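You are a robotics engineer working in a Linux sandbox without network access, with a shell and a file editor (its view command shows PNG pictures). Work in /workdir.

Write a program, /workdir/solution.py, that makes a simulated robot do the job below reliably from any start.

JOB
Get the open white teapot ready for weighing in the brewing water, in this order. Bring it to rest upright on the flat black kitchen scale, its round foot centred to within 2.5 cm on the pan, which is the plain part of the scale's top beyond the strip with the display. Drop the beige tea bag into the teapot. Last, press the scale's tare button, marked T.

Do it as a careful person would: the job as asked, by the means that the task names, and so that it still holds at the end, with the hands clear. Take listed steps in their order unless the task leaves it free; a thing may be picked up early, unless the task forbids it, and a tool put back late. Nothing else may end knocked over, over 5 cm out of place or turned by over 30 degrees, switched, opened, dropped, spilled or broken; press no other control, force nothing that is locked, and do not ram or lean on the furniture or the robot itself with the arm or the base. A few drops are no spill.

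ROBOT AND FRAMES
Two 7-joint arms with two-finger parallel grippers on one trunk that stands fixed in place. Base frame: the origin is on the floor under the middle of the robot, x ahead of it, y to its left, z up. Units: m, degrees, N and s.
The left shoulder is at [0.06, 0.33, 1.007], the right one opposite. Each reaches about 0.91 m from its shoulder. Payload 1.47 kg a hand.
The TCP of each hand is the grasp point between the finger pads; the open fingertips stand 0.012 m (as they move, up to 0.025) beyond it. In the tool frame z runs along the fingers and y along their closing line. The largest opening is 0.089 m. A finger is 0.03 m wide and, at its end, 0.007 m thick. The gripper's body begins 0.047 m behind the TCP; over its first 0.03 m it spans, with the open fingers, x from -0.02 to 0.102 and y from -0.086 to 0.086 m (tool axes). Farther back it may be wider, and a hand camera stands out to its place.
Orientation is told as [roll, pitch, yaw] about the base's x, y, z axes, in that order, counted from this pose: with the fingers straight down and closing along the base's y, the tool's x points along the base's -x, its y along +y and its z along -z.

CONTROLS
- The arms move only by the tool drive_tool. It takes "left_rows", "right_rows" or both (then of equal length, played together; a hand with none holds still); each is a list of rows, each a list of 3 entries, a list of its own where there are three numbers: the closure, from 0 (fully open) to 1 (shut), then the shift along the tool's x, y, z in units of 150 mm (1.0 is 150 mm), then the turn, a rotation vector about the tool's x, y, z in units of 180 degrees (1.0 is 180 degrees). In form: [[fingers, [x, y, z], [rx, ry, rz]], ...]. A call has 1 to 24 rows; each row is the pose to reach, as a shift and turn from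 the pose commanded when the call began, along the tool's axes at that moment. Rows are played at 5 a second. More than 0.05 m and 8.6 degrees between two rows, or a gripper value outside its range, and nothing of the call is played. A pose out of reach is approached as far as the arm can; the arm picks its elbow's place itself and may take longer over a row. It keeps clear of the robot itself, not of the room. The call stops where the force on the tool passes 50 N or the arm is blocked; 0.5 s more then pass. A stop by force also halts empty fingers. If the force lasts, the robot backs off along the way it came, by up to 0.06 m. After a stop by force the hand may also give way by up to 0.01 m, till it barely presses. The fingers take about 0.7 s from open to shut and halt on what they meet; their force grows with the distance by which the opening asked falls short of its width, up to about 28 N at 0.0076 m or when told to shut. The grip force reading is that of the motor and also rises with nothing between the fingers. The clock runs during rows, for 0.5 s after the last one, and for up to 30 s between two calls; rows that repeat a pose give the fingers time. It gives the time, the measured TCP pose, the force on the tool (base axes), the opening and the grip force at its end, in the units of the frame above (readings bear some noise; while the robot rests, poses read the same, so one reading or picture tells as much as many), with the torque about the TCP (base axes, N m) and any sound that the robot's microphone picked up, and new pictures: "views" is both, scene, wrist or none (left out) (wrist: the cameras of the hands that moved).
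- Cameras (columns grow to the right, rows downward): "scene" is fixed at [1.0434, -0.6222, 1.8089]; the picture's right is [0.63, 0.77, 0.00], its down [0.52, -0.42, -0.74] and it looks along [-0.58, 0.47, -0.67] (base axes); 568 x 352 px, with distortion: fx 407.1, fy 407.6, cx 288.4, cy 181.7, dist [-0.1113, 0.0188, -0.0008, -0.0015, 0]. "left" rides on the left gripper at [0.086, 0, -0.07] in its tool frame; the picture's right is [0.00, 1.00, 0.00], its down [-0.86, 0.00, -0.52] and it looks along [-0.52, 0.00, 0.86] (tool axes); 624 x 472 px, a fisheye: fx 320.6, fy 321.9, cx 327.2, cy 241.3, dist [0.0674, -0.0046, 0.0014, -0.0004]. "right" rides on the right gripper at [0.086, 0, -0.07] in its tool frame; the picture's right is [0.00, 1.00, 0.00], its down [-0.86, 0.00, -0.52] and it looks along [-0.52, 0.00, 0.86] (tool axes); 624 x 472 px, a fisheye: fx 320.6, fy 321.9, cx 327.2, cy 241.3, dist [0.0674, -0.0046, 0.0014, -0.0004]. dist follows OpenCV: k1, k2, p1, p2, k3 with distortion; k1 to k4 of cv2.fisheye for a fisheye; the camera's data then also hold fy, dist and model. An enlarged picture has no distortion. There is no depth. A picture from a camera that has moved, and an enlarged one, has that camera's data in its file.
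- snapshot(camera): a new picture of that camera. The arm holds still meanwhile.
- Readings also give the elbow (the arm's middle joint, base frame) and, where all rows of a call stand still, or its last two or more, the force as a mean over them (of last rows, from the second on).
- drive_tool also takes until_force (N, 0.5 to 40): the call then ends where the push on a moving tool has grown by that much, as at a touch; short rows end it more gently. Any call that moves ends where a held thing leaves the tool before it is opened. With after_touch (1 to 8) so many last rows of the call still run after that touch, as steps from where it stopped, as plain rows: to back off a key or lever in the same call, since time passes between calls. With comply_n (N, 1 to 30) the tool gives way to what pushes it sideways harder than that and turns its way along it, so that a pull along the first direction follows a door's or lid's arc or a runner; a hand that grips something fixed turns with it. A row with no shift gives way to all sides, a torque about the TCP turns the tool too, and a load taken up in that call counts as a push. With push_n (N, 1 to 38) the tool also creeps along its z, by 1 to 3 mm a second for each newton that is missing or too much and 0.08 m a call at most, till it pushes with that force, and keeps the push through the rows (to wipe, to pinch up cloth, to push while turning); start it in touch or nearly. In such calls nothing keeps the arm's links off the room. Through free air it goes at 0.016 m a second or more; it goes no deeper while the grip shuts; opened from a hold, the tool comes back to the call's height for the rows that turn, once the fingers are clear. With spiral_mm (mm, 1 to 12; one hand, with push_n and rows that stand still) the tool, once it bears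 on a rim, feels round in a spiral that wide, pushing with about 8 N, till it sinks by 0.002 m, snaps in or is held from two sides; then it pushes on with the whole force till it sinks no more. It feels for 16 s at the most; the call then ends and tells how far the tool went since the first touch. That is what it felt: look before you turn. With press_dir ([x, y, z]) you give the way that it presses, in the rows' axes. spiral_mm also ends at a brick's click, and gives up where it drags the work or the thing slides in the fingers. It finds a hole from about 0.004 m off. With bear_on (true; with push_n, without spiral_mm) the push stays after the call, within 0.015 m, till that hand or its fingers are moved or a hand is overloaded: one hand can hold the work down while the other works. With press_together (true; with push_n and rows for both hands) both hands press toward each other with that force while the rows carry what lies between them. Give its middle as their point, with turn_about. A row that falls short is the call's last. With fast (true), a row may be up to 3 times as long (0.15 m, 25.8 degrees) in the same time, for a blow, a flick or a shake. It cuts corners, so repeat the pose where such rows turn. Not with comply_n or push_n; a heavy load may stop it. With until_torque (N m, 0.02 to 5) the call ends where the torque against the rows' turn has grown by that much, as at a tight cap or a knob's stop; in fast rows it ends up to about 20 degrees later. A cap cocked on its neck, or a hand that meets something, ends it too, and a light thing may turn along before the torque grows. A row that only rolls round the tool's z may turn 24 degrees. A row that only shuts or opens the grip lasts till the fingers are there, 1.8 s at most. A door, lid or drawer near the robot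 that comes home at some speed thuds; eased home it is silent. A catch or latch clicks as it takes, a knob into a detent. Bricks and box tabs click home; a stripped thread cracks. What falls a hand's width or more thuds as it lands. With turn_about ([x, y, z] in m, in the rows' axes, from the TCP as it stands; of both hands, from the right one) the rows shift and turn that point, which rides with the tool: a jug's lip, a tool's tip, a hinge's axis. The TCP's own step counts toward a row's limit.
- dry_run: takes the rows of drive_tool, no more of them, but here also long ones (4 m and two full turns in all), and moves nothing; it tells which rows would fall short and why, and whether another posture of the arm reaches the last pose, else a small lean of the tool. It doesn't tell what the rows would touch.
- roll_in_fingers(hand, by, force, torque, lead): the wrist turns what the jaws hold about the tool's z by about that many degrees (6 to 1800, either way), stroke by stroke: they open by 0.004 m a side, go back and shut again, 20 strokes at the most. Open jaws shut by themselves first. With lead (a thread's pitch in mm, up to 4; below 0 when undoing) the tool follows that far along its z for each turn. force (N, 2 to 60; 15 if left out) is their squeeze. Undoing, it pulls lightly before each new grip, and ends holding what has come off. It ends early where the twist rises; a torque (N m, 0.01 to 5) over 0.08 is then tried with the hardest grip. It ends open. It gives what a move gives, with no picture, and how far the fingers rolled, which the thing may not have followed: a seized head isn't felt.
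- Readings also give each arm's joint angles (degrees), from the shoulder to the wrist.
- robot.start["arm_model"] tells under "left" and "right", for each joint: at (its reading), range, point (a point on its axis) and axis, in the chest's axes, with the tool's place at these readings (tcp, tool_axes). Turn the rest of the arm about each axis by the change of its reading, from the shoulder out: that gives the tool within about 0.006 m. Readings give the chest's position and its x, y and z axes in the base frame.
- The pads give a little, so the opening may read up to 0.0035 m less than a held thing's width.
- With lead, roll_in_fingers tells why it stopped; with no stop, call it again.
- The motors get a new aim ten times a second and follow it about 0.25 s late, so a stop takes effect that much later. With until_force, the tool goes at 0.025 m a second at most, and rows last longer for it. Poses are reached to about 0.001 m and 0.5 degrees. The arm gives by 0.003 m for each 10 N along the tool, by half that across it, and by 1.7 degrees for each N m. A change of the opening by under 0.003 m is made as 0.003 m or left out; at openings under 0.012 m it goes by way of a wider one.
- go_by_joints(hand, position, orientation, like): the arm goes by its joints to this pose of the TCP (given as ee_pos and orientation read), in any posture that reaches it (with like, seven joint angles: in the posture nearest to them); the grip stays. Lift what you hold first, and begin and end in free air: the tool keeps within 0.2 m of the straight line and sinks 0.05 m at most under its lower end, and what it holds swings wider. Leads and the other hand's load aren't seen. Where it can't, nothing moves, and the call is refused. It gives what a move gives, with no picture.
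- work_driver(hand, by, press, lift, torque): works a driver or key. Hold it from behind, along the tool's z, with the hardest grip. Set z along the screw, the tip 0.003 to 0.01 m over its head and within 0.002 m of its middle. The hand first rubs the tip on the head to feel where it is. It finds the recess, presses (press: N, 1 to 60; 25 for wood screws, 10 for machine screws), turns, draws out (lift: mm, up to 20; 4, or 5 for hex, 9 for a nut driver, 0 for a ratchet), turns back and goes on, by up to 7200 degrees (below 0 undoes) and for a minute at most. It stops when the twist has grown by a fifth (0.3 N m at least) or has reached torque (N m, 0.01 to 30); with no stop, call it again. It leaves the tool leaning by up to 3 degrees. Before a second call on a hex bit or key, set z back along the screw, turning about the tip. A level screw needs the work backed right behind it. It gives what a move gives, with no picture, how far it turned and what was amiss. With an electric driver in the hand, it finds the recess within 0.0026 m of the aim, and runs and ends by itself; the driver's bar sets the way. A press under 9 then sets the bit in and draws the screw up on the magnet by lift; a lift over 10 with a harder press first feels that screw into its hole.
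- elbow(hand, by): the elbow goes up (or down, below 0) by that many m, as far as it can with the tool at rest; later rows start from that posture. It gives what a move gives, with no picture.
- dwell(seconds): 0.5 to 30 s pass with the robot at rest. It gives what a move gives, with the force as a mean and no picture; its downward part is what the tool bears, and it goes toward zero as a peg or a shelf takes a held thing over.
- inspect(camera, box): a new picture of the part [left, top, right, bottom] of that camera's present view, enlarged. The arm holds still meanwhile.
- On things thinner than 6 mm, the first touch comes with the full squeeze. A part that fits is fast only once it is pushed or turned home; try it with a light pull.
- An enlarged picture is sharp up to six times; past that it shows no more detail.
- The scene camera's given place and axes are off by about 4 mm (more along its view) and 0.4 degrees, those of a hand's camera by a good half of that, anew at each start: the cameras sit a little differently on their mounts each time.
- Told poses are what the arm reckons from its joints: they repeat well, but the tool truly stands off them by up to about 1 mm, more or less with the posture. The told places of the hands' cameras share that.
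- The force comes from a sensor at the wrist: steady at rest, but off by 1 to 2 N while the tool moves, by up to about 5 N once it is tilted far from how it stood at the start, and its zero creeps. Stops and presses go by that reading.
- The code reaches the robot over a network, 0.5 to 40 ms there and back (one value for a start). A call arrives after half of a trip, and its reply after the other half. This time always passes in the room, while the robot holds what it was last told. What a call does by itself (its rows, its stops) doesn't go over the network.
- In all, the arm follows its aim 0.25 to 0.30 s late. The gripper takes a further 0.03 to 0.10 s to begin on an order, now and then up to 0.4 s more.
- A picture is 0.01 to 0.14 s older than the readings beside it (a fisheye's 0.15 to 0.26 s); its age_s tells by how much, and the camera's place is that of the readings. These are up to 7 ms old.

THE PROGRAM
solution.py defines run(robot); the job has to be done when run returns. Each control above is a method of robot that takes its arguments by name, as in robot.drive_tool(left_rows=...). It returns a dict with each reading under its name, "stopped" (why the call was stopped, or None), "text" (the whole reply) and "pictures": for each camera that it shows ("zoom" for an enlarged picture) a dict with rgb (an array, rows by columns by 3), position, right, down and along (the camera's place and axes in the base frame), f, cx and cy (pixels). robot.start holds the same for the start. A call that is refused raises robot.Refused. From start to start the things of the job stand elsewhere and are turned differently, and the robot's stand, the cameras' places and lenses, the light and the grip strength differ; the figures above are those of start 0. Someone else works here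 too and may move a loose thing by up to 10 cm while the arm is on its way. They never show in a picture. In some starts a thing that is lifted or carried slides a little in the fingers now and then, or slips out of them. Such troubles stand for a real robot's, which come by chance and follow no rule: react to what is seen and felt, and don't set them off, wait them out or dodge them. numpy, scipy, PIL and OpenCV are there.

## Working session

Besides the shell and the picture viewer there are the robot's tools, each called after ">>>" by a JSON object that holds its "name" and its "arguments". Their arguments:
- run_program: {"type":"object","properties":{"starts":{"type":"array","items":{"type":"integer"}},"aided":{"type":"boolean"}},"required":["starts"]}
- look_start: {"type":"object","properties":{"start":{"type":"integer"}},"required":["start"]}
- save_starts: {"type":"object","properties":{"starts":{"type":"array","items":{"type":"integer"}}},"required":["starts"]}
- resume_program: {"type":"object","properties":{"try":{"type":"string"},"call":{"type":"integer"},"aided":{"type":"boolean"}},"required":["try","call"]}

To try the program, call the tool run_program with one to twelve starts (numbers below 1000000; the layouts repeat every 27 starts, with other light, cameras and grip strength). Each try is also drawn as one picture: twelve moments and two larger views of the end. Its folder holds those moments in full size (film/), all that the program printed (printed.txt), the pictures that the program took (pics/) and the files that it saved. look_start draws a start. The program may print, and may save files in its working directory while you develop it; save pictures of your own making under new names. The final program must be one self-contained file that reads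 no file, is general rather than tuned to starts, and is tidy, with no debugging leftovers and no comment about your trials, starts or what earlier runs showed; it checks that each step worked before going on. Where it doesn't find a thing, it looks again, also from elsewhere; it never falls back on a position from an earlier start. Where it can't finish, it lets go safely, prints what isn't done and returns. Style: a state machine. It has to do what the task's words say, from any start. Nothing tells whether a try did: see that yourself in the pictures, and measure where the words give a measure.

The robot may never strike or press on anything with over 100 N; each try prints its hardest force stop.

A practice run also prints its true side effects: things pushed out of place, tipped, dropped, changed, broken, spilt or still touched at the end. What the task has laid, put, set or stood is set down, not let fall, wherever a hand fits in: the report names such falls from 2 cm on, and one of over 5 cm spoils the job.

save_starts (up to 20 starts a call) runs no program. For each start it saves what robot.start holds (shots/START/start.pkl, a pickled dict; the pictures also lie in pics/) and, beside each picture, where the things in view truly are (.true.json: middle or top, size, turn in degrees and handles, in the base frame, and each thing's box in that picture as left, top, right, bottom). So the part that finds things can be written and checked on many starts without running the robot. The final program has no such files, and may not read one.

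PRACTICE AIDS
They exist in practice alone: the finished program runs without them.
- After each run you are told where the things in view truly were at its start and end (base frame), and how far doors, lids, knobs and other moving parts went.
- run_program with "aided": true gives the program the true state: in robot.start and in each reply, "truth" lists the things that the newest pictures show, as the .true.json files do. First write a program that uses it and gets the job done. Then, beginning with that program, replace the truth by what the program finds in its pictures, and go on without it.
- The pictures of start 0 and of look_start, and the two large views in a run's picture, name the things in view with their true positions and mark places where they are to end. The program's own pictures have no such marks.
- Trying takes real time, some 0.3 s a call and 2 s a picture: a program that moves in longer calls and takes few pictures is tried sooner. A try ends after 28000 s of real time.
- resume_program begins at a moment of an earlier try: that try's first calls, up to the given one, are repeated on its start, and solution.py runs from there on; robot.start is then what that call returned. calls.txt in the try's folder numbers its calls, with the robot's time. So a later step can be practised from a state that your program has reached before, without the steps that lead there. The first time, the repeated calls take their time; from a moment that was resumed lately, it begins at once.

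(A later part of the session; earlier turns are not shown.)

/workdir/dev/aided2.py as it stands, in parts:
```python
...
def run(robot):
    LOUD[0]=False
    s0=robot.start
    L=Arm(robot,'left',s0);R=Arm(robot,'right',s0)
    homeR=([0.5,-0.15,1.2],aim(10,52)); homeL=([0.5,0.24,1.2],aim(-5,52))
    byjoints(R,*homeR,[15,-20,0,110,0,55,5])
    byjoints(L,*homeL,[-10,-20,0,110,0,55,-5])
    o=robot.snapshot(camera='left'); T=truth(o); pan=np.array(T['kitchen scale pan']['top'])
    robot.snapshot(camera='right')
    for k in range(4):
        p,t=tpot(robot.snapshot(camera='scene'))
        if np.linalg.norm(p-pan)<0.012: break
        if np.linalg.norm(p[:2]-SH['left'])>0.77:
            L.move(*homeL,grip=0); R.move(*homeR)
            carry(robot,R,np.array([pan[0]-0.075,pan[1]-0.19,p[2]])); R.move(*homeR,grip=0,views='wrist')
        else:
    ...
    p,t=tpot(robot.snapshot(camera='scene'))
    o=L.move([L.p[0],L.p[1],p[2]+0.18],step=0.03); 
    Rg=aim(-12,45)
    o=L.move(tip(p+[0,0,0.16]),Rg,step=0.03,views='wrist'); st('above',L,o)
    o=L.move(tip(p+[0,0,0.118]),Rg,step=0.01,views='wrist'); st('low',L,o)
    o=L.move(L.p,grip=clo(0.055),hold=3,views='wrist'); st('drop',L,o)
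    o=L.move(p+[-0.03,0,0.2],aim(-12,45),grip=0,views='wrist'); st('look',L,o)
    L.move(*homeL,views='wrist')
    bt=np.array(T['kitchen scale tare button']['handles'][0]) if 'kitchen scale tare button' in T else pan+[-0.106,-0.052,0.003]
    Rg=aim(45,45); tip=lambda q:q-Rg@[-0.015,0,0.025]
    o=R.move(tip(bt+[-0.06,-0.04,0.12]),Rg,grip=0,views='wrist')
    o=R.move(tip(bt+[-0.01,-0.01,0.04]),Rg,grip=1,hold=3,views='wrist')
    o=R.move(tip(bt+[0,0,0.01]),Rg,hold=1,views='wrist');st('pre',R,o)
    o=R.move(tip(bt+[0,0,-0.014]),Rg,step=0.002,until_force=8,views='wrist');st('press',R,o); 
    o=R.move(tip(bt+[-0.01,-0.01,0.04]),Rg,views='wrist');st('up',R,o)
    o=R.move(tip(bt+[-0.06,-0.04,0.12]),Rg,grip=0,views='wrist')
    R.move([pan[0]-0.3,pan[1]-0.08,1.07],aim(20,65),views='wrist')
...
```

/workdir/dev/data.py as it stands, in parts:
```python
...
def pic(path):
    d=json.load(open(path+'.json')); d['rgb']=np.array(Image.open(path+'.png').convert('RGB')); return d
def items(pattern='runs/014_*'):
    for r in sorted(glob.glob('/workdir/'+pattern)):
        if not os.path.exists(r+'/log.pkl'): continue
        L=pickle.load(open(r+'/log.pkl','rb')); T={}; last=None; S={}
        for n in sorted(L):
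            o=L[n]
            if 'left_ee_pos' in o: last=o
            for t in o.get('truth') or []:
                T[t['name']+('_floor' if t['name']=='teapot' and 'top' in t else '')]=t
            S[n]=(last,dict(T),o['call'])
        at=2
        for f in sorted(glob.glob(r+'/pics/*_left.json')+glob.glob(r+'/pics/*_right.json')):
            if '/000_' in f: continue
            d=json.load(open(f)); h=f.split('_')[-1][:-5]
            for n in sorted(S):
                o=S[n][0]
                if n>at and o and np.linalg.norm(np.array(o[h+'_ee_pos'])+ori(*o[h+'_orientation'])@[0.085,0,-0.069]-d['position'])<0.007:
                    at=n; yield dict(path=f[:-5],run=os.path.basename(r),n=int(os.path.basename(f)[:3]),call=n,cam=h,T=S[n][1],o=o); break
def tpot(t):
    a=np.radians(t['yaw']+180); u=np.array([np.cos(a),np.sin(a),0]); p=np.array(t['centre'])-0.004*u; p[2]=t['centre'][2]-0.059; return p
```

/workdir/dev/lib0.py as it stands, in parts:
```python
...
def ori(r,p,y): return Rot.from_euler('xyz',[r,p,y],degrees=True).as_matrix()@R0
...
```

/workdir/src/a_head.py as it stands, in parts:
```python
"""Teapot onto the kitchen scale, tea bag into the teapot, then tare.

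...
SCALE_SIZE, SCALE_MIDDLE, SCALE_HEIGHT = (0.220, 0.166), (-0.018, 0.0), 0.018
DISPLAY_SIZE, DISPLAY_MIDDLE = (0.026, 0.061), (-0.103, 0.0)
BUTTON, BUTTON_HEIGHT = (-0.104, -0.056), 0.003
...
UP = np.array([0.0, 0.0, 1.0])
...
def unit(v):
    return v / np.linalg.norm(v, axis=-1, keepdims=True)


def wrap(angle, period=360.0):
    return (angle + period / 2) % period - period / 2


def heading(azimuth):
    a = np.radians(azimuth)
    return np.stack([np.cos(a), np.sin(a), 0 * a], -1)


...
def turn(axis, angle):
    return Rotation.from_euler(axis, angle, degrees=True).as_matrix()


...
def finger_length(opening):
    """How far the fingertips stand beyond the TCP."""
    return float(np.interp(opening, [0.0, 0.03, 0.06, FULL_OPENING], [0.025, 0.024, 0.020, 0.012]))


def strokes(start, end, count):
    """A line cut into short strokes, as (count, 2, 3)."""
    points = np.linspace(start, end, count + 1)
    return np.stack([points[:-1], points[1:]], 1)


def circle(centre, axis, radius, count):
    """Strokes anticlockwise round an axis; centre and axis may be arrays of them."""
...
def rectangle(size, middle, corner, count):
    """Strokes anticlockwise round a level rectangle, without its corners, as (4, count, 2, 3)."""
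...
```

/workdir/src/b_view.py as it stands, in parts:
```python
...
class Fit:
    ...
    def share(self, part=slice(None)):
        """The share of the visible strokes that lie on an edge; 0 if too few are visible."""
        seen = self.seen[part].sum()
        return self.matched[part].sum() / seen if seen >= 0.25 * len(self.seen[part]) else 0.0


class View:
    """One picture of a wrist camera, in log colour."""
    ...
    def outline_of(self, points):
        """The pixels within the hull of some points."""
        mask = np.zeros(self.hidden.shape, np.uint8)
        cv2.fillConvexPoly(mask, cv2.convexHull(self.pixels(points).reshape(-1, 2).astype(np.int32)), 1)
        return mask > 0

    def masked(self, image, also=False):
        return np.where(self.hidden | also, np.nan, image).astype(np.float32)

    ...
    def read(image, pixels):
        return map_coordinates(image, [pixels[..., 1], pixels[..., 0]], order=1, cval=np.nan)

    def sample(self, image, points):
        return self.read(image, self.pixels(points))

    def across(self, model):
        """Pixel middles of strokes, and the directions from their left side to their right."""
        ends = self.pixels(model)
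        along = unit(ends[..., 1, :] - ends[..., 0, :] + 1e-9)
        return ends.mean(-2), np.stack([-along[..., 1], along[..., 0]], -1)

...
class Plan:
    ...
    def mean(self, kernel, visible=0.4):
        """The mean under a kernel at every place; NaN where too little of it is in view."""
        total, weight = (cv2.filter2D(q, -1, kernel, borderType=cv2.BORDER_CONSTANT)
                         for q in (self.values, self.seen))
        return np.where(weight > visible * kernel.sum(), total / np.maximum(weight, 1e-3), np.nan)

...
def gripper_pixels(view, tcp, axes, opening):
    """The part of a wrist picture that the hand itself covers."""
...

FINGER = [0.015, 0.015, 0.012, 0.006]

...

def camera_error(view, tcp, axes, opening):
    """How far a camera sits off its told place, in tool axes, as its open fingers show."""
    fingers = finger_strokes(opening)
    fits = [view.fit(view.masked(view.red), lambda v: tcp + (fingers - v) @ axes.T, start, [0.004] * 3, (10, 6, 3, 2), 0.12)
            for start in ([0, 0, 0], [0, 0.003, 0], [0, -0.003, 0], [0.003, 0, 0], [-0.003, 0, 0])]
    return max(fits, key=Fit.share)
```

View /tmp/m.png

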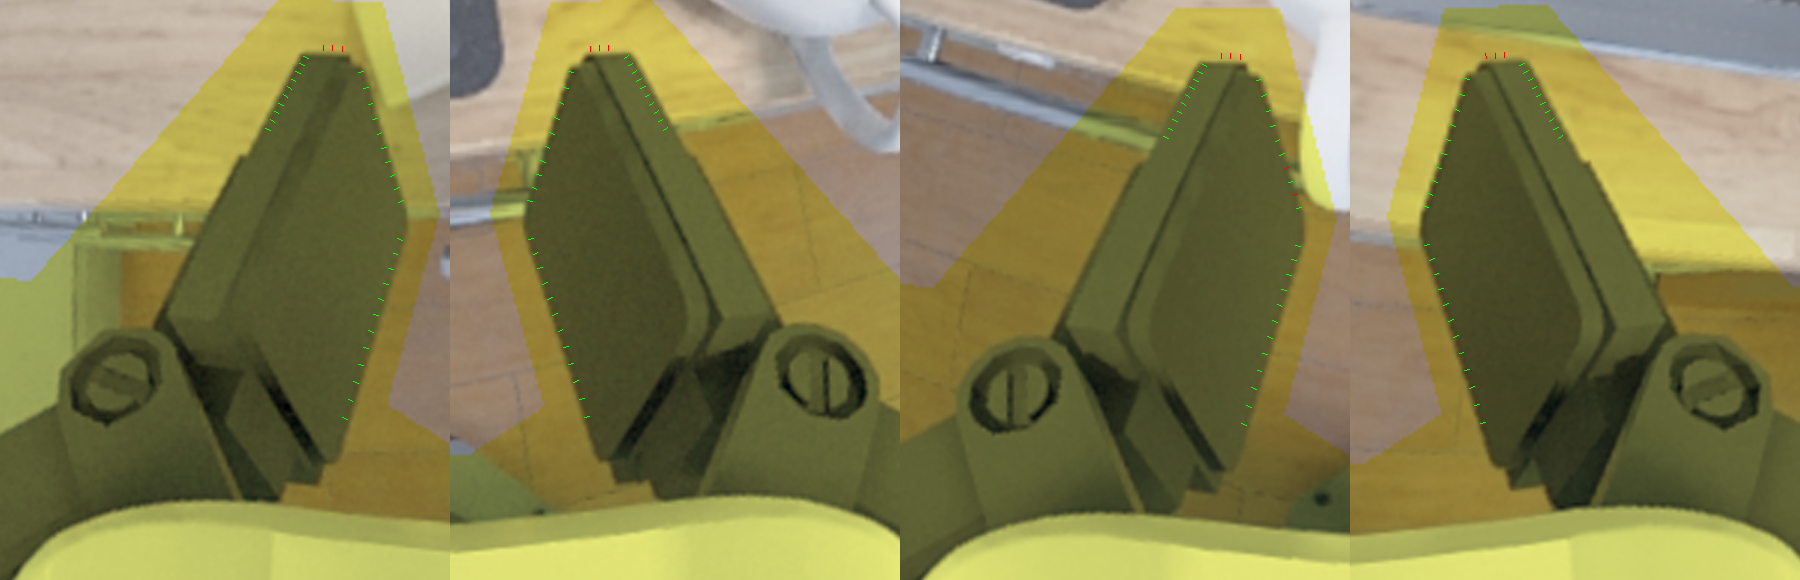

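```bash
cd /workdir && python - <<'EOF'
s=open('src/b_view.py').read()
i=s.index("FINGER = [")
s=s[:i]+'''def camera_error(view, tcp, axes, opening):
    """How far a camera sits off its told place, in tool axes, as its open fingers show it."""
    pad, tip = opening / 2, finger_length(opening)
    finger = np.concatenate([strokes((-0.015, pad, tip - 0.032), (-0.015, pad, tip - 0.003), 12),
                             strokes((-0.012, pad, tip), (0.012, pad, tip), 10),
                             strokes((0.015, pad + 0.006, tip - 0.002), (0.015, pad + 0.006, tip - 0.015), 10)])
    fingers = np.concatenate([finger, finger[:, ::-1] * [1, -1, 1]])
    image = view.masked(view.red)
    fits = [view.fit(image, lambda v: tcp + (fingers - v) @ axes.T, start, [0.004] * 3, (10, 6, 3, 2), 0.12)
            for start in ([0, 0, 0], [0, 0.003, 0], [0, -0.003, 0], [0.003, 0, 0], [-0.003, 0, 0])]
    best = max(fits, key=Fit.share)
    return best.values if best.share() > 0.7 and np.linalg.norm(best.values) < 0.012 else None
'''
open('src/b_view.py','w').write(s)
EOF
cat > src/c_pot.py <<'EOF'


# ---------------------------------------------------------------- the teapot

@dataclass
class Pot:
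    foot: np.ndarray
    axis: np.ndarray
    handle: float = 0.0

    def at(self, height):
        return self.foot + height * self.axis

    @property
    def tilt(self):
        return float(np.degrees(np.arccos(min(self.axis[2], 1.0))))

    @property
    def lean(self):
        """The turn that takes an upright pot to this one."""
        return Rotation.align_vectors([self.axis], [UP])[0].as_matrix()

    def limb(self, shape, azimuth):
        """Points of the handle or the spout, with the handle toward an azimuth."""
        flat = heading(np.asarray(azimuth, float))[..., None, :] * shape[:, :1]
        return self.foot + (flat + shape[:, 1:] * UP) @ self.lean.T

    def pixels(self, view):
        """The part of a picture that the pot covers."""
        mask = view.outline_of(ball_outline(view.eye, self.at(BALL_HEIGHT), BALL_RADIUS + 0.005, 32))
        margin = 0.014 * np.concatenate([np.eye(3), -np.eye(3)])[:, None]
        for shape in (HANDLE, SPOUT):
            mask |= view.outline_of(self.limb(np.vstack([shape, shape[0] * [0.7, 0.4]]), self.handle) + margin)
        return mask


def ball_outline(eye, centre, radius, count):
    """The outline of a ball as seen from an eye, with the ball on the strokes' left."""
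    distance = np.linalg.norm(eye - centre, axis=-1, keepdims=True)
    toward, sine = (eye - centre) / distance, np.minimum(radius / distance, 0.95)
    return circle(centre + toward * radius * sine, toward, radius * np.sqrt(1 - sine ** 2), count)


def pot_strokes(eye, centre, axis, count):
    """First the body's outline, then the mouth's, both with the white china on the left."""
    mouth = circle(centre + (MOUTH_HEIGHT - BALL_HEIGHT) * axis, axis, [MOUTH_RADIUS], count)
    return np.concatenate([ball_outline(eye, centre, BALL_RADIUS, count), mouth[..., ::-1, :]], -3)


def fit_pot(view, image, centre):
    """The pot whose body is near a centre, and how well it matches."""
    count = 48
    reach = max(4.0, 0.010 * view.focal[0] / np.linalg.norm(centre - view.eye))
    body = view.fit(image, lambda v: ball_outline(view.eye, v, BALL_RADIUS, count), centre,
                    [0.01] * 3, (reach, reach / 2), 0.06).values

    def axis(v):
        return unit(np.stack([v[..., 0], v[..., 1], 1 + 0 * v[..., 0]], -1))

    leans = np.stack(np.meshgrid(*[np.linspace(-0.6, 0.6, 25)] * 2), -1).reshape(-1, 2)
    mouths = circle(body + (MOUTH_HEIGHT - BALL_HEIGHT) * axis(leans), axis(leans), [MOUTH_RADIUS], 32)
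    scores = edge_score(view, image, mouths[..., ::-1, :], reach / 4) - 0.05 * np.linalg.norm(leans, axis=1)
    fit = view.fit(image, lambda v: pot_strokes(view.eye, v[:3], axis(v[3:]), count),
                   np.r_[body, leans[np.argmax(scores)]], [0.01] * 3 + [0.1] * 2,
                   (reach / 2, reach / 3, max(2.0, reach / 5)), 0.06)
    up = axis(fit.values[3:])
    return Pot(fit.values[:3] - BALL_HEIGHT * up, up), min(fit.share(slice(count)), fit.share(slice(count, None)))


def edge_score(view, image, model, width):
    """The mean step from bright to dark across sets of strokes."""
    middle, normal = view.across(model)
    step = view.read(image, middle - width * normal) - view.read(image, middle + width * normal)
    seen = np.isfinite(step).sum(-1)
    return np.nansum(np.clip(step, -0.2, 0.35), -1) / np.maximum(seen, 0.6 * step.shape[-1])


def handle_azimuth(view, image, pot):
    """The turn at which handle and spout lie on the whitest pixels."""
    azimuths = np.arange(-180.0, 180.0, 2.0)
    points = np.concatenate([pot.limb(HANDLE, azimuths), pot.limb(SPOUT, azimuths)], 1)
    aside = 0.016 * heading(azimuths + 90)[:, None]
    middle, left, right = (view.sample(image, points + k * aside) for k in (0, 1, -1))
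    ridge = np.nan_to_num(np.clip(middle - np.fmax(left, right), -0.3, 0.3)).sum(1)
    return float(azimuths[np.argmax(sum(np.roll(ridge, k) for k in range(-2, 3)))])


def find_pot(view, around, half):
    """The teapot with its foot within half of a point, or None."""
    image = view.masked(view.blue)
    cell = 0.006 if half > 0.05 else 0.003
    steps = np.arange(-half, half + cell / 2, cell)
    centres = np.stack(np.meshgrid(steps, steps, [BALL_HEIGHT]), -1).reshape(-1, 3) + around
    centres = centres[np.linalg.norm(centres - view.eye, axis=1) > 1.1 * BALL_RADIUS]
    width = 0.005 * view.focal[0] / np.linalg.norm(centres - view.eye, axis=1)[:, None, None]
    model = pot_strokes(view.eye, centres, np.broadcast_to(UP, centres.shape), 20)
    scores = edge_score(view, image, model[:, :20], width) + 0.5 * edge_score(view, image, model[:, 20:], width)
    for _ in range(3):
        centre = centres[np.argmax(scores)]
        pot, match = fit_pot(view, image, centre)
        DEBUG['pot'] = (scores.max(), match, pot)
        if match > 0.55 and abs(pot.foot[2] - around[2]) < 0.05:
            pot.handle = handle_azimuth(view, image, pot)
            return pot
        scores[np.linalg.norm(centres - centre, axis=1) < 0.02] = -9
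    return None
EOF
cat > dev/vis.py <<'EOF'
import sys,time,glob; sys.path.insert(0,'/workdir/dev')
from data import *
from PIL import Image
DEBUG={}
for _f in sorted(glob.glob('/workdir/src/[a-e]_*.py')): exec(compile(open(_f).read(),_f,'exec'))
CAL={}
def getview(it,cal=True):
    P=pic(it['path']); o=it['o']; h=it['cam']; p=np.array(o[h+'_ee_pos']); R=ori(*o[h+'_orientation']); w=o[h+'_gripper_width']
    k=(it['run'],h)
    if k not in CAL:
        f=sorted(glob.glob(f"/workdir/runs/{it['run']}/pics/0*_{h}.json"))[1][:-5]
        i0=next(i for i in items('runs/'+it['run']) if i['path']==f); o0=i0['o']
        CAL[k]=camera_error(View(pic(f)),np.array(o0[h+'_ee_pos']),ori(*o0[h+'_orientation']),o0[h+'_gripper_width'])
    v=View(P,R@CAL[k] if cal else 0.0); v.hidden|=gripper_pixels(v,p,R,w); v.rgb=P['rgb']; v.R=R; v.p=p; v.w=w
    return v
def draw(v,models,z=2):
    im=cv2.resize(v.rgb,None,fx=z,fy=z,interpolation=cv2.INTER_CUBIC)
    for m in models:
        for u in (v.pixels(m).mean(-2).reshape(-1,2)+0.5)*z-0.5: cv2.circle(im,(int(round(u[0])),int(round(u[1]))),1,(255,0,0),-1)
    return im
def sheet(ims,cols,path='/tmp/m.png'):
    ims=list(ims)+[ims[0]*0]*(-len(ims)%cols)
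    Image.fromarray(np.vstack([np.hstack(ims[i:i+cols]) for i in range(0,len(ims),cols)])).save(path)
EOF
cat > /tmp/t3.py <<'EOF'
exec(open('/workdir/dev/vis.py').read())
out=[]
for it in items('runs/014_start6'):
    v=getview(it); t=it['T'].get('teapot')
    if t is None: continue
    tp=tpot(t); t0=time.time(); pot=find_pot(v,tp+[0.03,-0.02,0],0.12); s,m,q=DEBUG['pot']
    print(it['n'],it['cam'],'%.2fs'%(time.time()-t0),'d %.2f'%np.linalg.norm(v.eye-tp),'%.2f %.2f'%(s,m),np.round((q.foot-tp)*1000,1),'tilt %.1f'%q.tilt,t['tilt'],pot and wrap(pot.handle-t['yaw']))
    if it['n'] in (4,5,9,10,17,27): out.append(draw(v,[pot_strokes(v.eye,q.at(BALL_HEIGHT),q.axis,60),q.limb(np.vstack([HANDLE,SPOUT]),q.handle)[:,None]],1))
sheet(out,3)
EOF
python /tmp/t3.py
```

```text
4 left 0.06s d 0.51 0.45 0.90 [-2.1  6.6  1.5] tilt 2.6 0 0.0
5 right 0.06s d 0.43 0.47 0.93 [-2.   1.  -0.1] tilt 0.9 0 0.0
7 right 0.05s d 0.50 0.43 0.83 [-4.6 -6.7  1.6] tilt 3.4 0 0.0
9 left 0.06s d 0.32 0.50 0.93 [1.9 1.6 0.8] tilt 0.9 0 0.0
10 left 0.06s d 0.24 0.49 0.76 [-0.6  1.1 -0.3] tilt 1.4 0 -2.0
12 left 0.07s d 0.19 0.26 0.94 [-0.4  2.1  5.1] tilt 1.4 0 -6.0
14 left 0.16s d 0.18 0.17 0.17 [ 48.5 -27.5   5.4] tilt 10.9 0 None
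16 left 0.16s d 0.18 0.14 0.28 [87.5 53.2  2.7] tilt 27.8 0 None
17 left 0.15s d 0.19 0.14 0.19 [ 72.1 -40.4  12.9] tilt 18.3 0 None
19 left 0.14s d 0.19 0.15 0.25 [ 84.2 -26.3   5.5] tilt 26.8 0 None
21 right 0.05s d 0.66 0.34 0.72 [-9.3 -5.4 -5.2] tilt 10.1 0 -133.0
22 left 0.14s d 0.19 0.15 0.23 [ 80.  -38.5  -1.8] tilt 20.7 0 None
24 left 0.15s d 0.20 0.17 0.13 [  39.8 -105.6    2.4] tilt 8.2 0 None
25 left 0.06s d 0.24 0.46 0.79 [-1.3  1.8  1.1] tilt 1.1 0 -1.0
27 left 0.06s d 0.30 0.47 0.74 [-2.7  2.4  4.4] tilt 1.1 0 179.0
29 left 0.06s d 0.37 0.49 0.92 [-2.9  0.4 -0.8] tilt 1.2 0 -179.0
31 left 0.06s d 0.44 0.41 0.96 [-8.3  5.5 -1.7] tilt 2.5 0 -1.0
32 left 0.14s d 0.28 0.11 0.00 [  4.3 -10.1  -9.7] tilt 0.0 0 None
33 left 0.19s d 0.25 0.05 0.00 [ 39.7  28.5 -26.1] tilt 0.0 0 None
34 left 0.19s d 0.24 0.06 0.00 [-44.6  68.2  13.8] tilt 0.0 0 None
37 left 0.19s d 0.24 0.06 0.00 [-42.9  61.3   7. ] tilt 0.0 0 None
38 left 0.13s d 0.27 0.11 0.00 [82.3  6.5  4.2] tilt 0.0 0 None
41 left 0.14s d 0.29 0.14 0.30 [125.9  67.1  15.7] tilt 22.8 0 None
42 left 0.14s d 0.25 0.14 0.14 [ 50.2 -29.6   9.5] tilt 22.6 0 None
44 left 0.06s d 0.25 0.23 0.71 [ 0.  -1.2 -1. ] tilt 0.6 0 179.0
45 left 0.05s d 0.31 0.48 0.88 [-1.8  0.8 -1.7] tilt 0.7 0 179.0
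46 left 0.06s d 0.43 0.49 0.94 [-3.8  2.   0.2] tilt 1.7 0 179.0
47 right 0.06s d 0.32 0.46 0.93 [-2.2 -2.3  1. ] tilt 1.6 0 1.0
49 right 0.05s d 0.22 0.36 0.84 [-2.5 -2.4  0.6] tilt 1.4 0 1.0
50 right 0.14s d 0.19 0.14 0.00 [-87.3  92.6   7.3] tilt 0.0 0 None
51 right 0.15s d 0.18 0.13 0.29 [-40.6  58.7 -10.5] tilt 28.2 0 None
53 right 0.06s d 0.22 0.34 0.84 [-2.8 -2.3  2.6] tilt 1.6 0 1.0
54 right 0.06s d 0.32 0.46 0.90 [-5.8 -3.4 -1.5] tilt 2.2 0 1.0
55 right 0.06s d 0.42 0.46 0.65 [-5.6 -0.5 -0.8] tilt 3.2 0 1.0
56 right 0.05s d 0.54 0.41 0.90 [-5.1 -8.9  2. ] tilt 3.5 0 1.0
```

View /tmp/m.png

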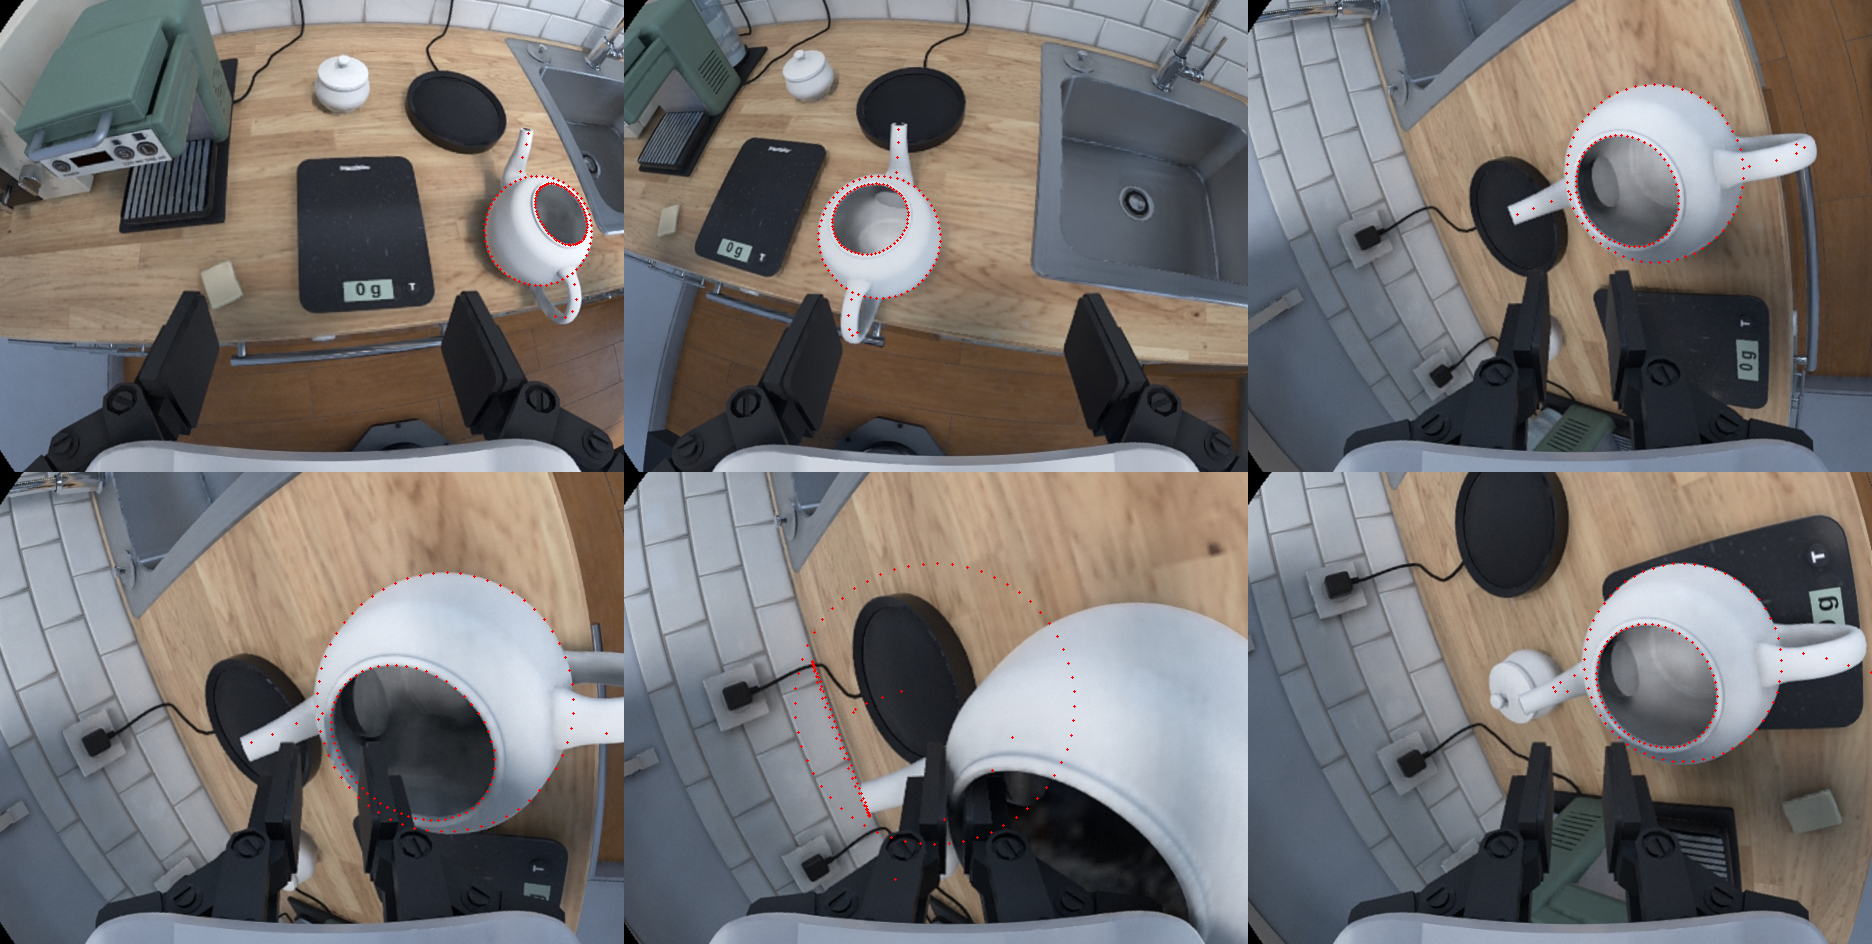

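```bash
cd /workdir && cat > /tmp/t4.py <<'EOF'
exec(open('/workdir/dev/vis.py').read())
obs=[]; keys=[]
for it in items():
    o=it['o']; t=it['T'].get('teapot')
    if t is None or t['tilt']>0: continue
    h=it['cam']; w=o[h+'_gripper_width']; tp=tpot(t); z=o[h+'_ee_pos'][2]
    static = it['n'] in (4,5) or (abs(w-0.0228)<0.001 and 1.06<z<1.08) or (w<0.001 and z>0.98) or abs(w-0.055)<0.001
    if not static: continue
    v=getview(it); pot=find_pot(v,tp,0.02)
    if pot is None or np.linalg.norm(pot.foot-tp)>0.02: print('miss',it['run'],it['n'],DEBUG['pot'][:2]); continue
    img=v.masked(v.blue); m=pot_strokes(v.eye,pot.at(BALL_HEIGHT),pot.axis,48); mid,nn=v.across(m)
    st=np.arange(-5,5.1,0.25); pr=np.exp(v.read(img,mid[:,None]+st[:,None]*nn[:,None])); ok=np.isfinite(pr).all(1); pr=np.nan_to_num(pr)
    d=(pr[:,:-12]-pr[:,12:])/(pr.mean(1,keepdims=True)+1e-9); b=d.argmax(1); ok&=d.max(1)>0.1
    k=(it['run'],h)
    if k not in keys: keys.append(k)
    obs.append((getview(it,False),keys.index(k),tp,mid+st[6:-6][b,None]*nn,nn,ok))
print(len(obs),len(keys))
import copy
def res(x):
    rb,hb,rm,hm,dx=x[:5]; c=x[5:].reshape(-1,6); r=[]
    for v,k,tp,e,nn,ok in obs:
        u=copy.copy(v); u.eye=v.eye+v.R@c[k,:3]; u.axes=v.axes@Rotation.from_rotvec(v.R@c[k,3:]).as_matrix().T
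        f=tp+[dx,0,0]; m=np.concatenate([ball_outline(u.eye,f+hb*UP,rb,48),circle(f+hm*UP,UP,[rm],48)[:,::-1]])
        r.append((((u.pixels(m).mean(-2)-e)*nn).sum(-1))[ok]*0.3)
    return np.concatenate(r+[(c/([0.002]*3+[0.003]*3)).ravel()*0.5])
x0=np.r_[0.07,0.06,0.0395,0.112,0,np.zeros(6*len(keys))]
s=least_squares(res,x0,x_scale=0.001,loss='soft_l1',f_scale=0.3,max_nfev=15); print(np.round(s.x[:5],4),np.median(abs(s.fun))/0.3)
c=s.x[5:].reshape(-1,6); C=np.array([CAL[k] for k in keys])
for k,a,b in zip(keys,c,C): print(k,np.round(a[:3]*1000,1),np.round(np.degrees(a[3:]),2),np.round(b*1000,1))
print('raw sd',np.round(c[:,:3].std(0)*1000,1),'after cal',np.round((c[:,:3]-C).std(0)*1000,1),'bias',np.round((c[:,:3]-C).mean(0)*1000,1))
EOF
python /tmp/t4.py
```

```text
miss 014_start10 53 (np.float64(0.10952416062355042), 0.0)
miss 014_start9 53 (np.float64(0.10407089193662007), 0.0)
50 16
[ 0.0705  0.0631  0.0387  0.1166 -0.0008] 0.6234506547000072
('014_start10', 'left') [ 4.3  0.6 -4.8] [-0.33 -0.39  0.03] [ 1.   1.9 -1.7]
('014_start10', 'right') [-0.1 -1.   0.4] [-0.21  0.24 -0.01] [-1.2 -0.1  3.2]
('014_start11', 'left') [ 3.2 -2.7 -1.7] [-0.21  0.06 -0.22] [ 1.3 -1.1  1. ]
('014_start11', 'right') [-1.2 -5.1 -3. ] [-0.21  0.13 -0.  ] [-2.2 -3.1 -0.2]
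('014_start4', 'left') [-0.6 -0.3  0.1] [-0.16 -0.23 -0.01] [-3.4  0.6  3.5]
('014_start4', 'right') [ 0.4 -1.6 -3.6] [-0.72  0.05  0.32] [-2.3  0.   0.4]
('014_start5', 'left') [ 4.  -1.2 -8.6] [-0.19 -0.24 -0.01] [ 0.7  0.4 -4.8]
('014_start5', 'right') [-1.  -5.4  1.8] [-0.02 -0.18 -0.22] [-2.8 -4.2  3.8]
('014_start6', 'left') [ 0.6 -3.2 -4.5] [-0.26  0.19 -0.2 ] [-1.3 -1.1 -1.3]
('014_start6', 'right') [ 0.6 -3.6 -0.4] [-0.2   0.02 -0.23] [-1.2 -2.3  0.6]
('014_start7', 'left') [ 2.4 -1.1 -5.6] [-0.45  0.05  0.01] [ 0.2  0.4 -2.3]
('014_start7', 'right') [-1.6 -3.3 -3.2] [-0.28  0.18 -0.  ] [-2.9 -0.8  0.9]
('014_start8', 'left') [ 1.1 -1.2 -1.8] [-0.12 -0.5   0.01] [-2.3 -0.5  1.4]
('014_start8', 'right') [-0.  -4.4  1.7] [-0.39 -0.37 -0.72] [-2.   0.3  2.6]
('014_start9', 'left') [ 3.6  1.6 -7.3] [ 0.55 -0.18  0.45] [ 1.4 -0.5 -4.1]
('014_start9', 'right') [-2.5 -3.5  1.1] [-0.31  0.03 -0.28] [-4.4 -1.4  3.4]
raw sd [2.  1.9 3.1] after cal [0.7 1.3 0.9] bias [ 2.2 -1.5 -2.9]
```

```bash
cd /workdir && cat >> /tmp/t4.py <<'EOF'
def res2(x,full=False):
    rb,hb,rm,hm,dx,dy=x[:6]; b=x[6:9]; c=x[9:].reshape(-1,6); r=[]
    for v,k,tp,e,nn,ok in obs:
        u=copy.copy(v); u.eye=v.eye+v.R@(C[k]+b+c[k,:3]); u.axes=v.axes@Rotation.from_rotvec(v.R@c[k,3:]).as_matrix().T
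        f=tp+[dx,dy,0]; m=np.concatenate([ball_outline(u.eye,f+hb*UP,rb,48),circle(f+hm*UP,UP,[rm],48)[:,::-1]])
        q=((u.pixels(m).mean(-2)-e)*nn).sum(-1)
        if full:
            P=m.mean(1); rel=P-f; toward=unit((u.eye-f)[:2]); r.append(np.c_[np.arange(96)//48,rel[:,2],unit(rel[:,:2])@toward,q*np.linalg.norm(P-u.eye,axis=1)/0.32,np.full(96,np.linalg.norm(f-u.eye))][ok])
        else: r.append(q[ok]*0.3)
    if full: return np.concatenate(r)
    return np.concatenate(r+[(c/([0.0007]*3+[0.003]*3)).ravel()*0.5,(b+C.mean(0))/0.0005])
x0=np.r_[0.07,0.06,0.0395,0.112,0,0,np.zeros(3+6*len(keys))]
s=least_squares(res2,x0,x_scale=0.001,loss='soft_l1',f_scale=0.3,max_nfev=15); print(np.round(s.x[:9],4),np.median(abs(s.fun))/0.3)
F=res2(s.x,True)
for lo in np.arange(0.0,0.13,0.01):
    k=(F[:,0]==0)&(F[:,1]>lo)&(F[:,1]<lo+0.01)
    if k.any(): print('ball h %.2f n %d  model-out mm %.2f'%(lo,k.sum(),np.median(F[k,3])))
for near in (0,1):
  for lo in np.arange(-1,1,0.4):
    k=(F[:,0]==1)&(F[:,2]>lo)&(F[:,2]<lo+0.4)&((F[:,4]<0.3)==near)
    if k.any(): print('mouth near',near,'cos %.1f n %d  model-in mm %.2f'%(lo,k.sum(),np.median(F[k,3])))
EOF
python /tmp/t4.py | tail -24; python - <<'EOF'
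from PIL import Image
a=Image.open('/workdir/runs/014_start6/pics/010_left.png').crop((300,160,540,380)).resize((840,770),Image.BICUBIC)
b=Image.open('/workdir/runs/014_start6/pics/049_right.png').crop((160,0,480,293)).resize((840,770),Image.BICUBIC)
m=Image.new('RGB',(1680,770)); m.paste(a,(0,0)); m.paste(b,(840,0)); m.resize((1260,578)).save('/tmp/m.png')
EOF
```

```text
raw sd [2.  1.9 3.1] after cal [0.7 1.3 0.9] bias [ 2.2 -1.5 -2.9]
[ 0.0707  0.0621  0.0388  0.1157 -0.0005  0.0009  0.0015 -0.0011 -0.0027] 0.647667515289067
ball h 0.01 n 17  model-out mm -3.20
ball h 0.02 n 62  model-out mm -1.22
ball h 0.03 n 168  model-out mm 0.03
ball h 0.04 n 170  model-out mm -0.20
ball h 0.05 n 204  model-out mm 0.15
ball h 0.06 n 140  model-out mm 0.24
ball h 0.07 n 143  model-out mm 0.69
ball h 0.08 n 223  model-out mm 0.48
ball h 0.09 n 145  model-out mm -0.88
ball h 0.10 n 136  model-out mm -0.99
ball h 0.11 n 110  model-out mm 0.12
ball h 0.12 n 4  model-out mm 3.75
mouth near 0 cos -1.0 n 206  model-in mm -0.55
mouth near 0 cos -0.6 n 100  model-in mm -0.20
mouth near 0 cos -0.2 n 92  model-in mm -0.02
mouth near 0 cos 0.2 n 100  model-in mm -0.15
mouth near 0 cos 0.6 n 212  model-in mm -0.32
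mouth near 1 cos -1.0 n 93  model-in mm -0.62
mouth near 1 cos -0.6 n 48  model-in mm -0.59
mouth near 1 cos -0.2 n 73  model-in mm 0.21
mouth near 1 cos 0.2 n 133  model-in mm 0.21
mouth near 1 cos 0.6 n 384  model-in mm -0.00
```

View /tmp/m.png

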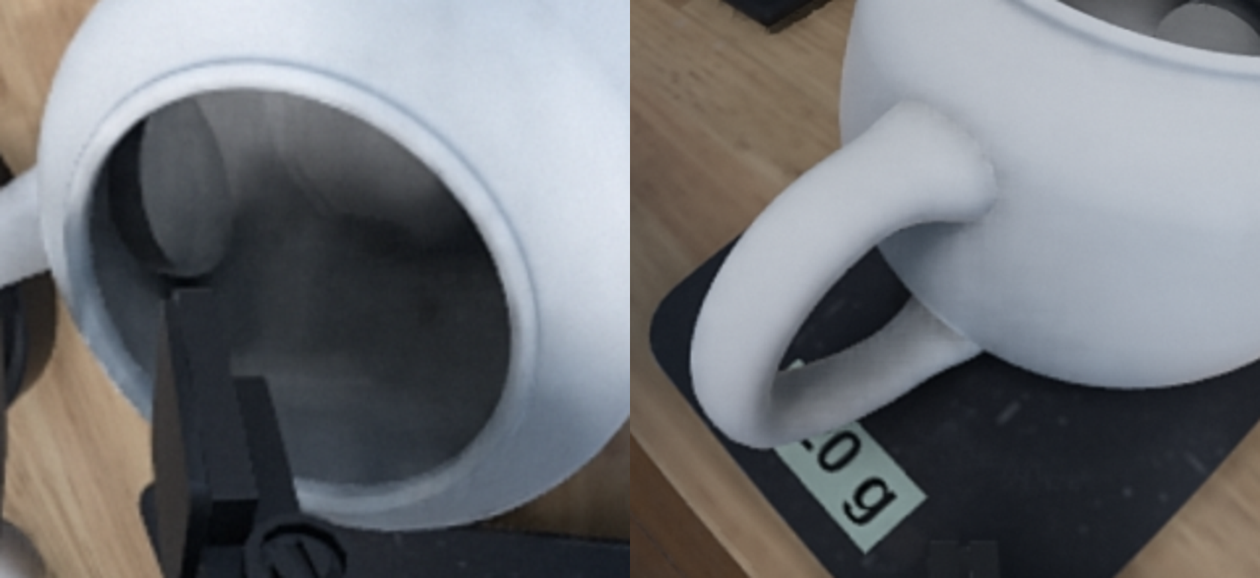

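```bash
cd /workdir && sed -i 's/^BALL_RADIUS, BALL_HEIGHT = .*/BALL_RADIUS, BALL_HEIGHT = 0.0705, 0.062/; s/^MOUTH_RADIUS, MOUTH_HEIGHT = .*/MOUTH_RADIUS, MOUTH_HEIGHT = 0.0386, 0.1153/' src/a_head.py && cat > /tmp/t5.py <<'EOF'
exec(open('/workdir/dev/vis.py').read())
out=[]; S=[]
for it in items():
    T=it['T']
    if 'kitchen scale' in T and not S: S=[1]; print(T['kitchen scale'],T['kitchen scale pan'],T['kitchen scale tare button'])
    if (it['run'],it['n']) in (('014_start6',4),('014_start6',55),('014_start6',47),('014_start8',5)):
        v=getview(it); pan=np.array(T['kitchen scale pan']['top']); yaw=T['kitchen scale pan']['yaw']+90
        a,b=np.meshgrid(np.arange(0.11,-0.15,-0.0005),np.arange(0.1,-0.1,-0.0005),indexing='ij')
        P=pan+np.stack([a,b,0*a],-1)@turn('z',yaw).T; px=v.pixels(P).astype(np.float32)
        im=cv2.remap(v.rgb,px[...,0],px[...,1],cv2.INTER_CUBIC); im=(255*(im/255.)**0.6).astype(np.uint8)
        for q in np.concatenate([rectangle(SCALE_SIZE,SCALE_MIDDLE,0.01,12),rectangle(DISPLAY_SIZE,DISPLAY_MIDDLE,0,12)]).reshape(-1,3).tolist()+[[*BUTTON,0]]:
            cv2.circle(im,(round((0.1-q[1])/0.0005),round((0.11-q[0])/0.0005)),1,(255,0,0),-1)
        out.append(im)
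sheet(out,4)
# bag colours
for it in items():
    T=it['T']
    if 'tea bag' not in T or T['tea bag']['centre'][2]>0.92: continue
    v=getview(it); b=np.array(T['tea bag']['centre']); b[2]=0.918
    if it['n'] not in (4,) and not (it['run'] in('014_start6','014_start9','014_start7') and it['cam']=='left' and abs(v.w-0.066)<0.002 and v.p[2]>0.94): continue
    f=np.stack([v.red-v.green,v.blue-v.green,v.green])
    ins=circle(b,UP,[0.012],16).reshape(-1,3); ring=circle(b,UP,[0.05],32).reshape(-1,3)
    a=[np.nanmedian(v.sample(v.masked(q),ins)) for q in f]; c=[np.nanmedian(v.sample(v.masked(q),ring)) for q in f]
    print(it['run'],it['n'],'bag',np.round(a,2),'wood',np.round(c,2),'diff',np.round(np.subtract(a,c),2))
EOF
python /tmp/t5.py
```

```text
{'name': 'kitchen scale', 'centre': [0.71, 0.18, 0.919], 'size': [0.17, 0.22, 0.018], 'yaw': -92.0, 'tilt': 0, 'foot_top_z': [0.91, 0.928]} {'name': 'kitchen scale pan', 'top': [0.728, 0.18, 0.928], 'size': [0.146, 0.14], 'yaw': -92.0} {'name': 'kitchen scale tare button', 'centre': [0.622, 0.128, 0.929], 'handles': [[0.622, 0.128, 0.931]], 'moves': 'slides', 'axis': [0.0, 0.0, -1.0], 'now': -0.0, 'shut_open': [0.0, 0.002]}
014_start10 4 bag [ 0.02 -0.11  5.15] wood [ 0.13 -0.18  4.89] diff [-0.11  0.08  0.27]
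014_start11 4 bag [ 0.02 -0.05  5.37] wood [ 0.12 -0.15  5.15] diff [-0.1   0.1   0.22]
014_start4 4 bag [ 0.01 -0.1   5.34] wood [ 0.11 -0.17  5.08] diff [-0.1   0.08  0.25]
014_start5 4 bag [-0.   -0.06  5.1 ] wood [ 0.11 -0.14  4.84] diff [-0.11  0.08  0.27]
014_start6 4 bag [ 0.01 -0.08  5.16] wood [ 0.13 -0.17  4.95] diff [-0.11  0.09  0.21]
014_start6 32 bag [-0.03 -0.05  4.75] wood [ 0.11 -0.15  4.86] diff [-0.14  0.1  -0.12]
014_start6 33 bag [-0.06 -0.03  4.4 ] wood [ 0.13 -0.17  4.83] diff [-0.18  0.14 -0.43]
014_start7 4 bag [-0.   -0.09  5.31] wood [ 0.11 -0.19  5.07] diff [-0.11  0.1   0.23]
014_start7 57 bag [-0.04 -0.06  4.9 ] wood [ 0.09 -0.16  4.93] diff [-0.13  0.1  -0.03]
014_start7 58 bag [-0.07 -0.04  4.71] wood [ 0.11 -0.18  4.95] diff [-0.19  0.14 -0.25]
014_start8 4 bag [ 0.02 -0.13  5.35] wood [ 0.13 -0.22  5.11] diff [-0.11  0.1   0.24]
014_start9 4 bag [ 0.06 -0.14  5.07] wood [ 0.16 -0.22  4.79] diff [-0.11  0.08  0.28]
014_start9 32 bag [ 0.03 -0.11  4.85] wood [ 0.15 -0.2   4.83] diff [-0.12  0.09  0.02]
014_start9 33 bag [-0.   -0.09  4.58] wood [ 0.16 -0.22  4.85] diff [-0.17  0.14 -0.27]
```

View /tmp/m.png

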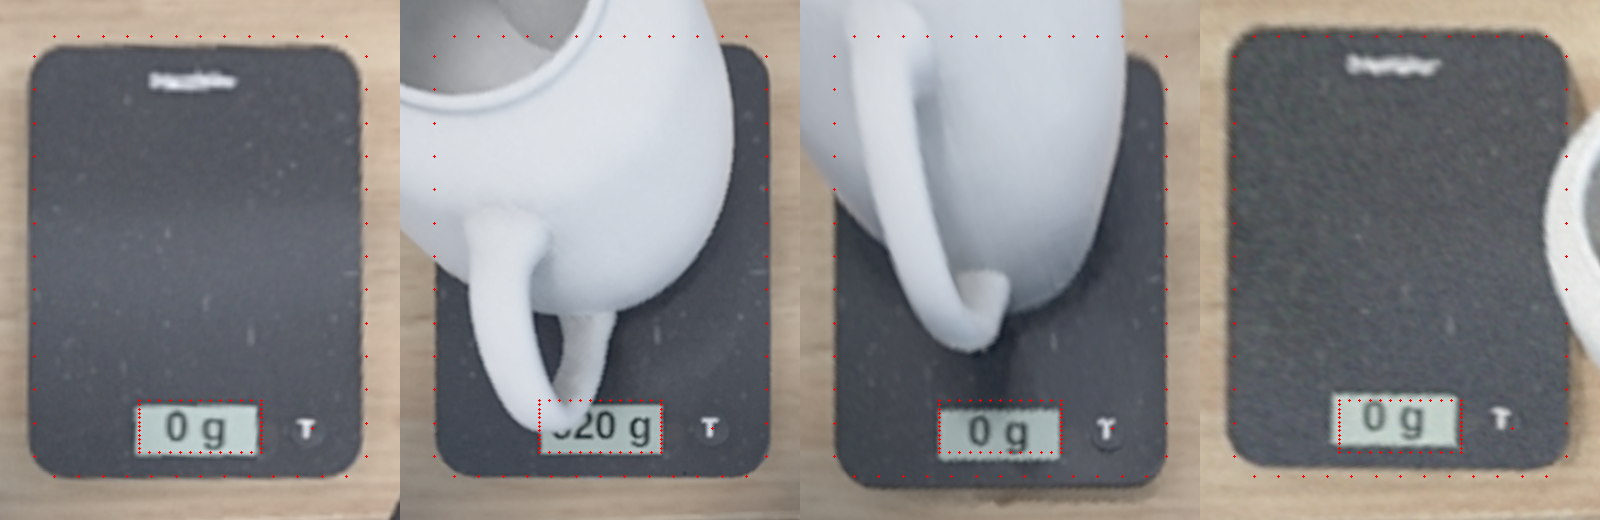

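```bash
cd /workdir && cat > /tmp/t6.py <<'EOF'
exec(open('/workdir/dev/vis.py').read())
A=[];B=[];Cc=[]
for it in items():
    T=it['T']
    if it['cam']!='left' or 'teapot' not in T or 'tea bag' not in T or it['o']['left_gripper_width']<0.08: continue
    tp=tpot(T['teapot']); p=np.array(it['o']['left_ee_pos'])
    if np.linalg.norm(p-tp-[-0.03,0,0.2])>0.015: continue
    v=getview(it); c=v.pixels(tp+0.1*UP).astype(int); im=v.rgb[c[1]-80:c[1]+80,c[0]-80:c[0]+80]
    A.append(cv2.resize(im,(220,220),interpolation=cv2.INTER_CUBIC))
    g=cv2.GaussianBlur(v.green-v.blue,(0,0),1.5)[c[1]-80:c[1]+80,c[0]-80:c[0]+80]; B.append(cv2.resize(np.repeat(np.clip(128+g*900,0,255).astype(np.uint8)[...,None],3,2),(220,220)))
    g=cv2.GaussianBlur(v.green-v.red,(0,0),1.5)[c[1]-80:c[1]+80,c[0]-80:c[0]+80]; Cc.append(cv2.resize(np.repeat(np.clip(128+g*900,0,255).astype(np.uint8)[...,None],3,2),(220,220)))
sheet(A+B+Cc,len(A))
EOF
python /tmp/t6.py
```

```text
(no output)
```

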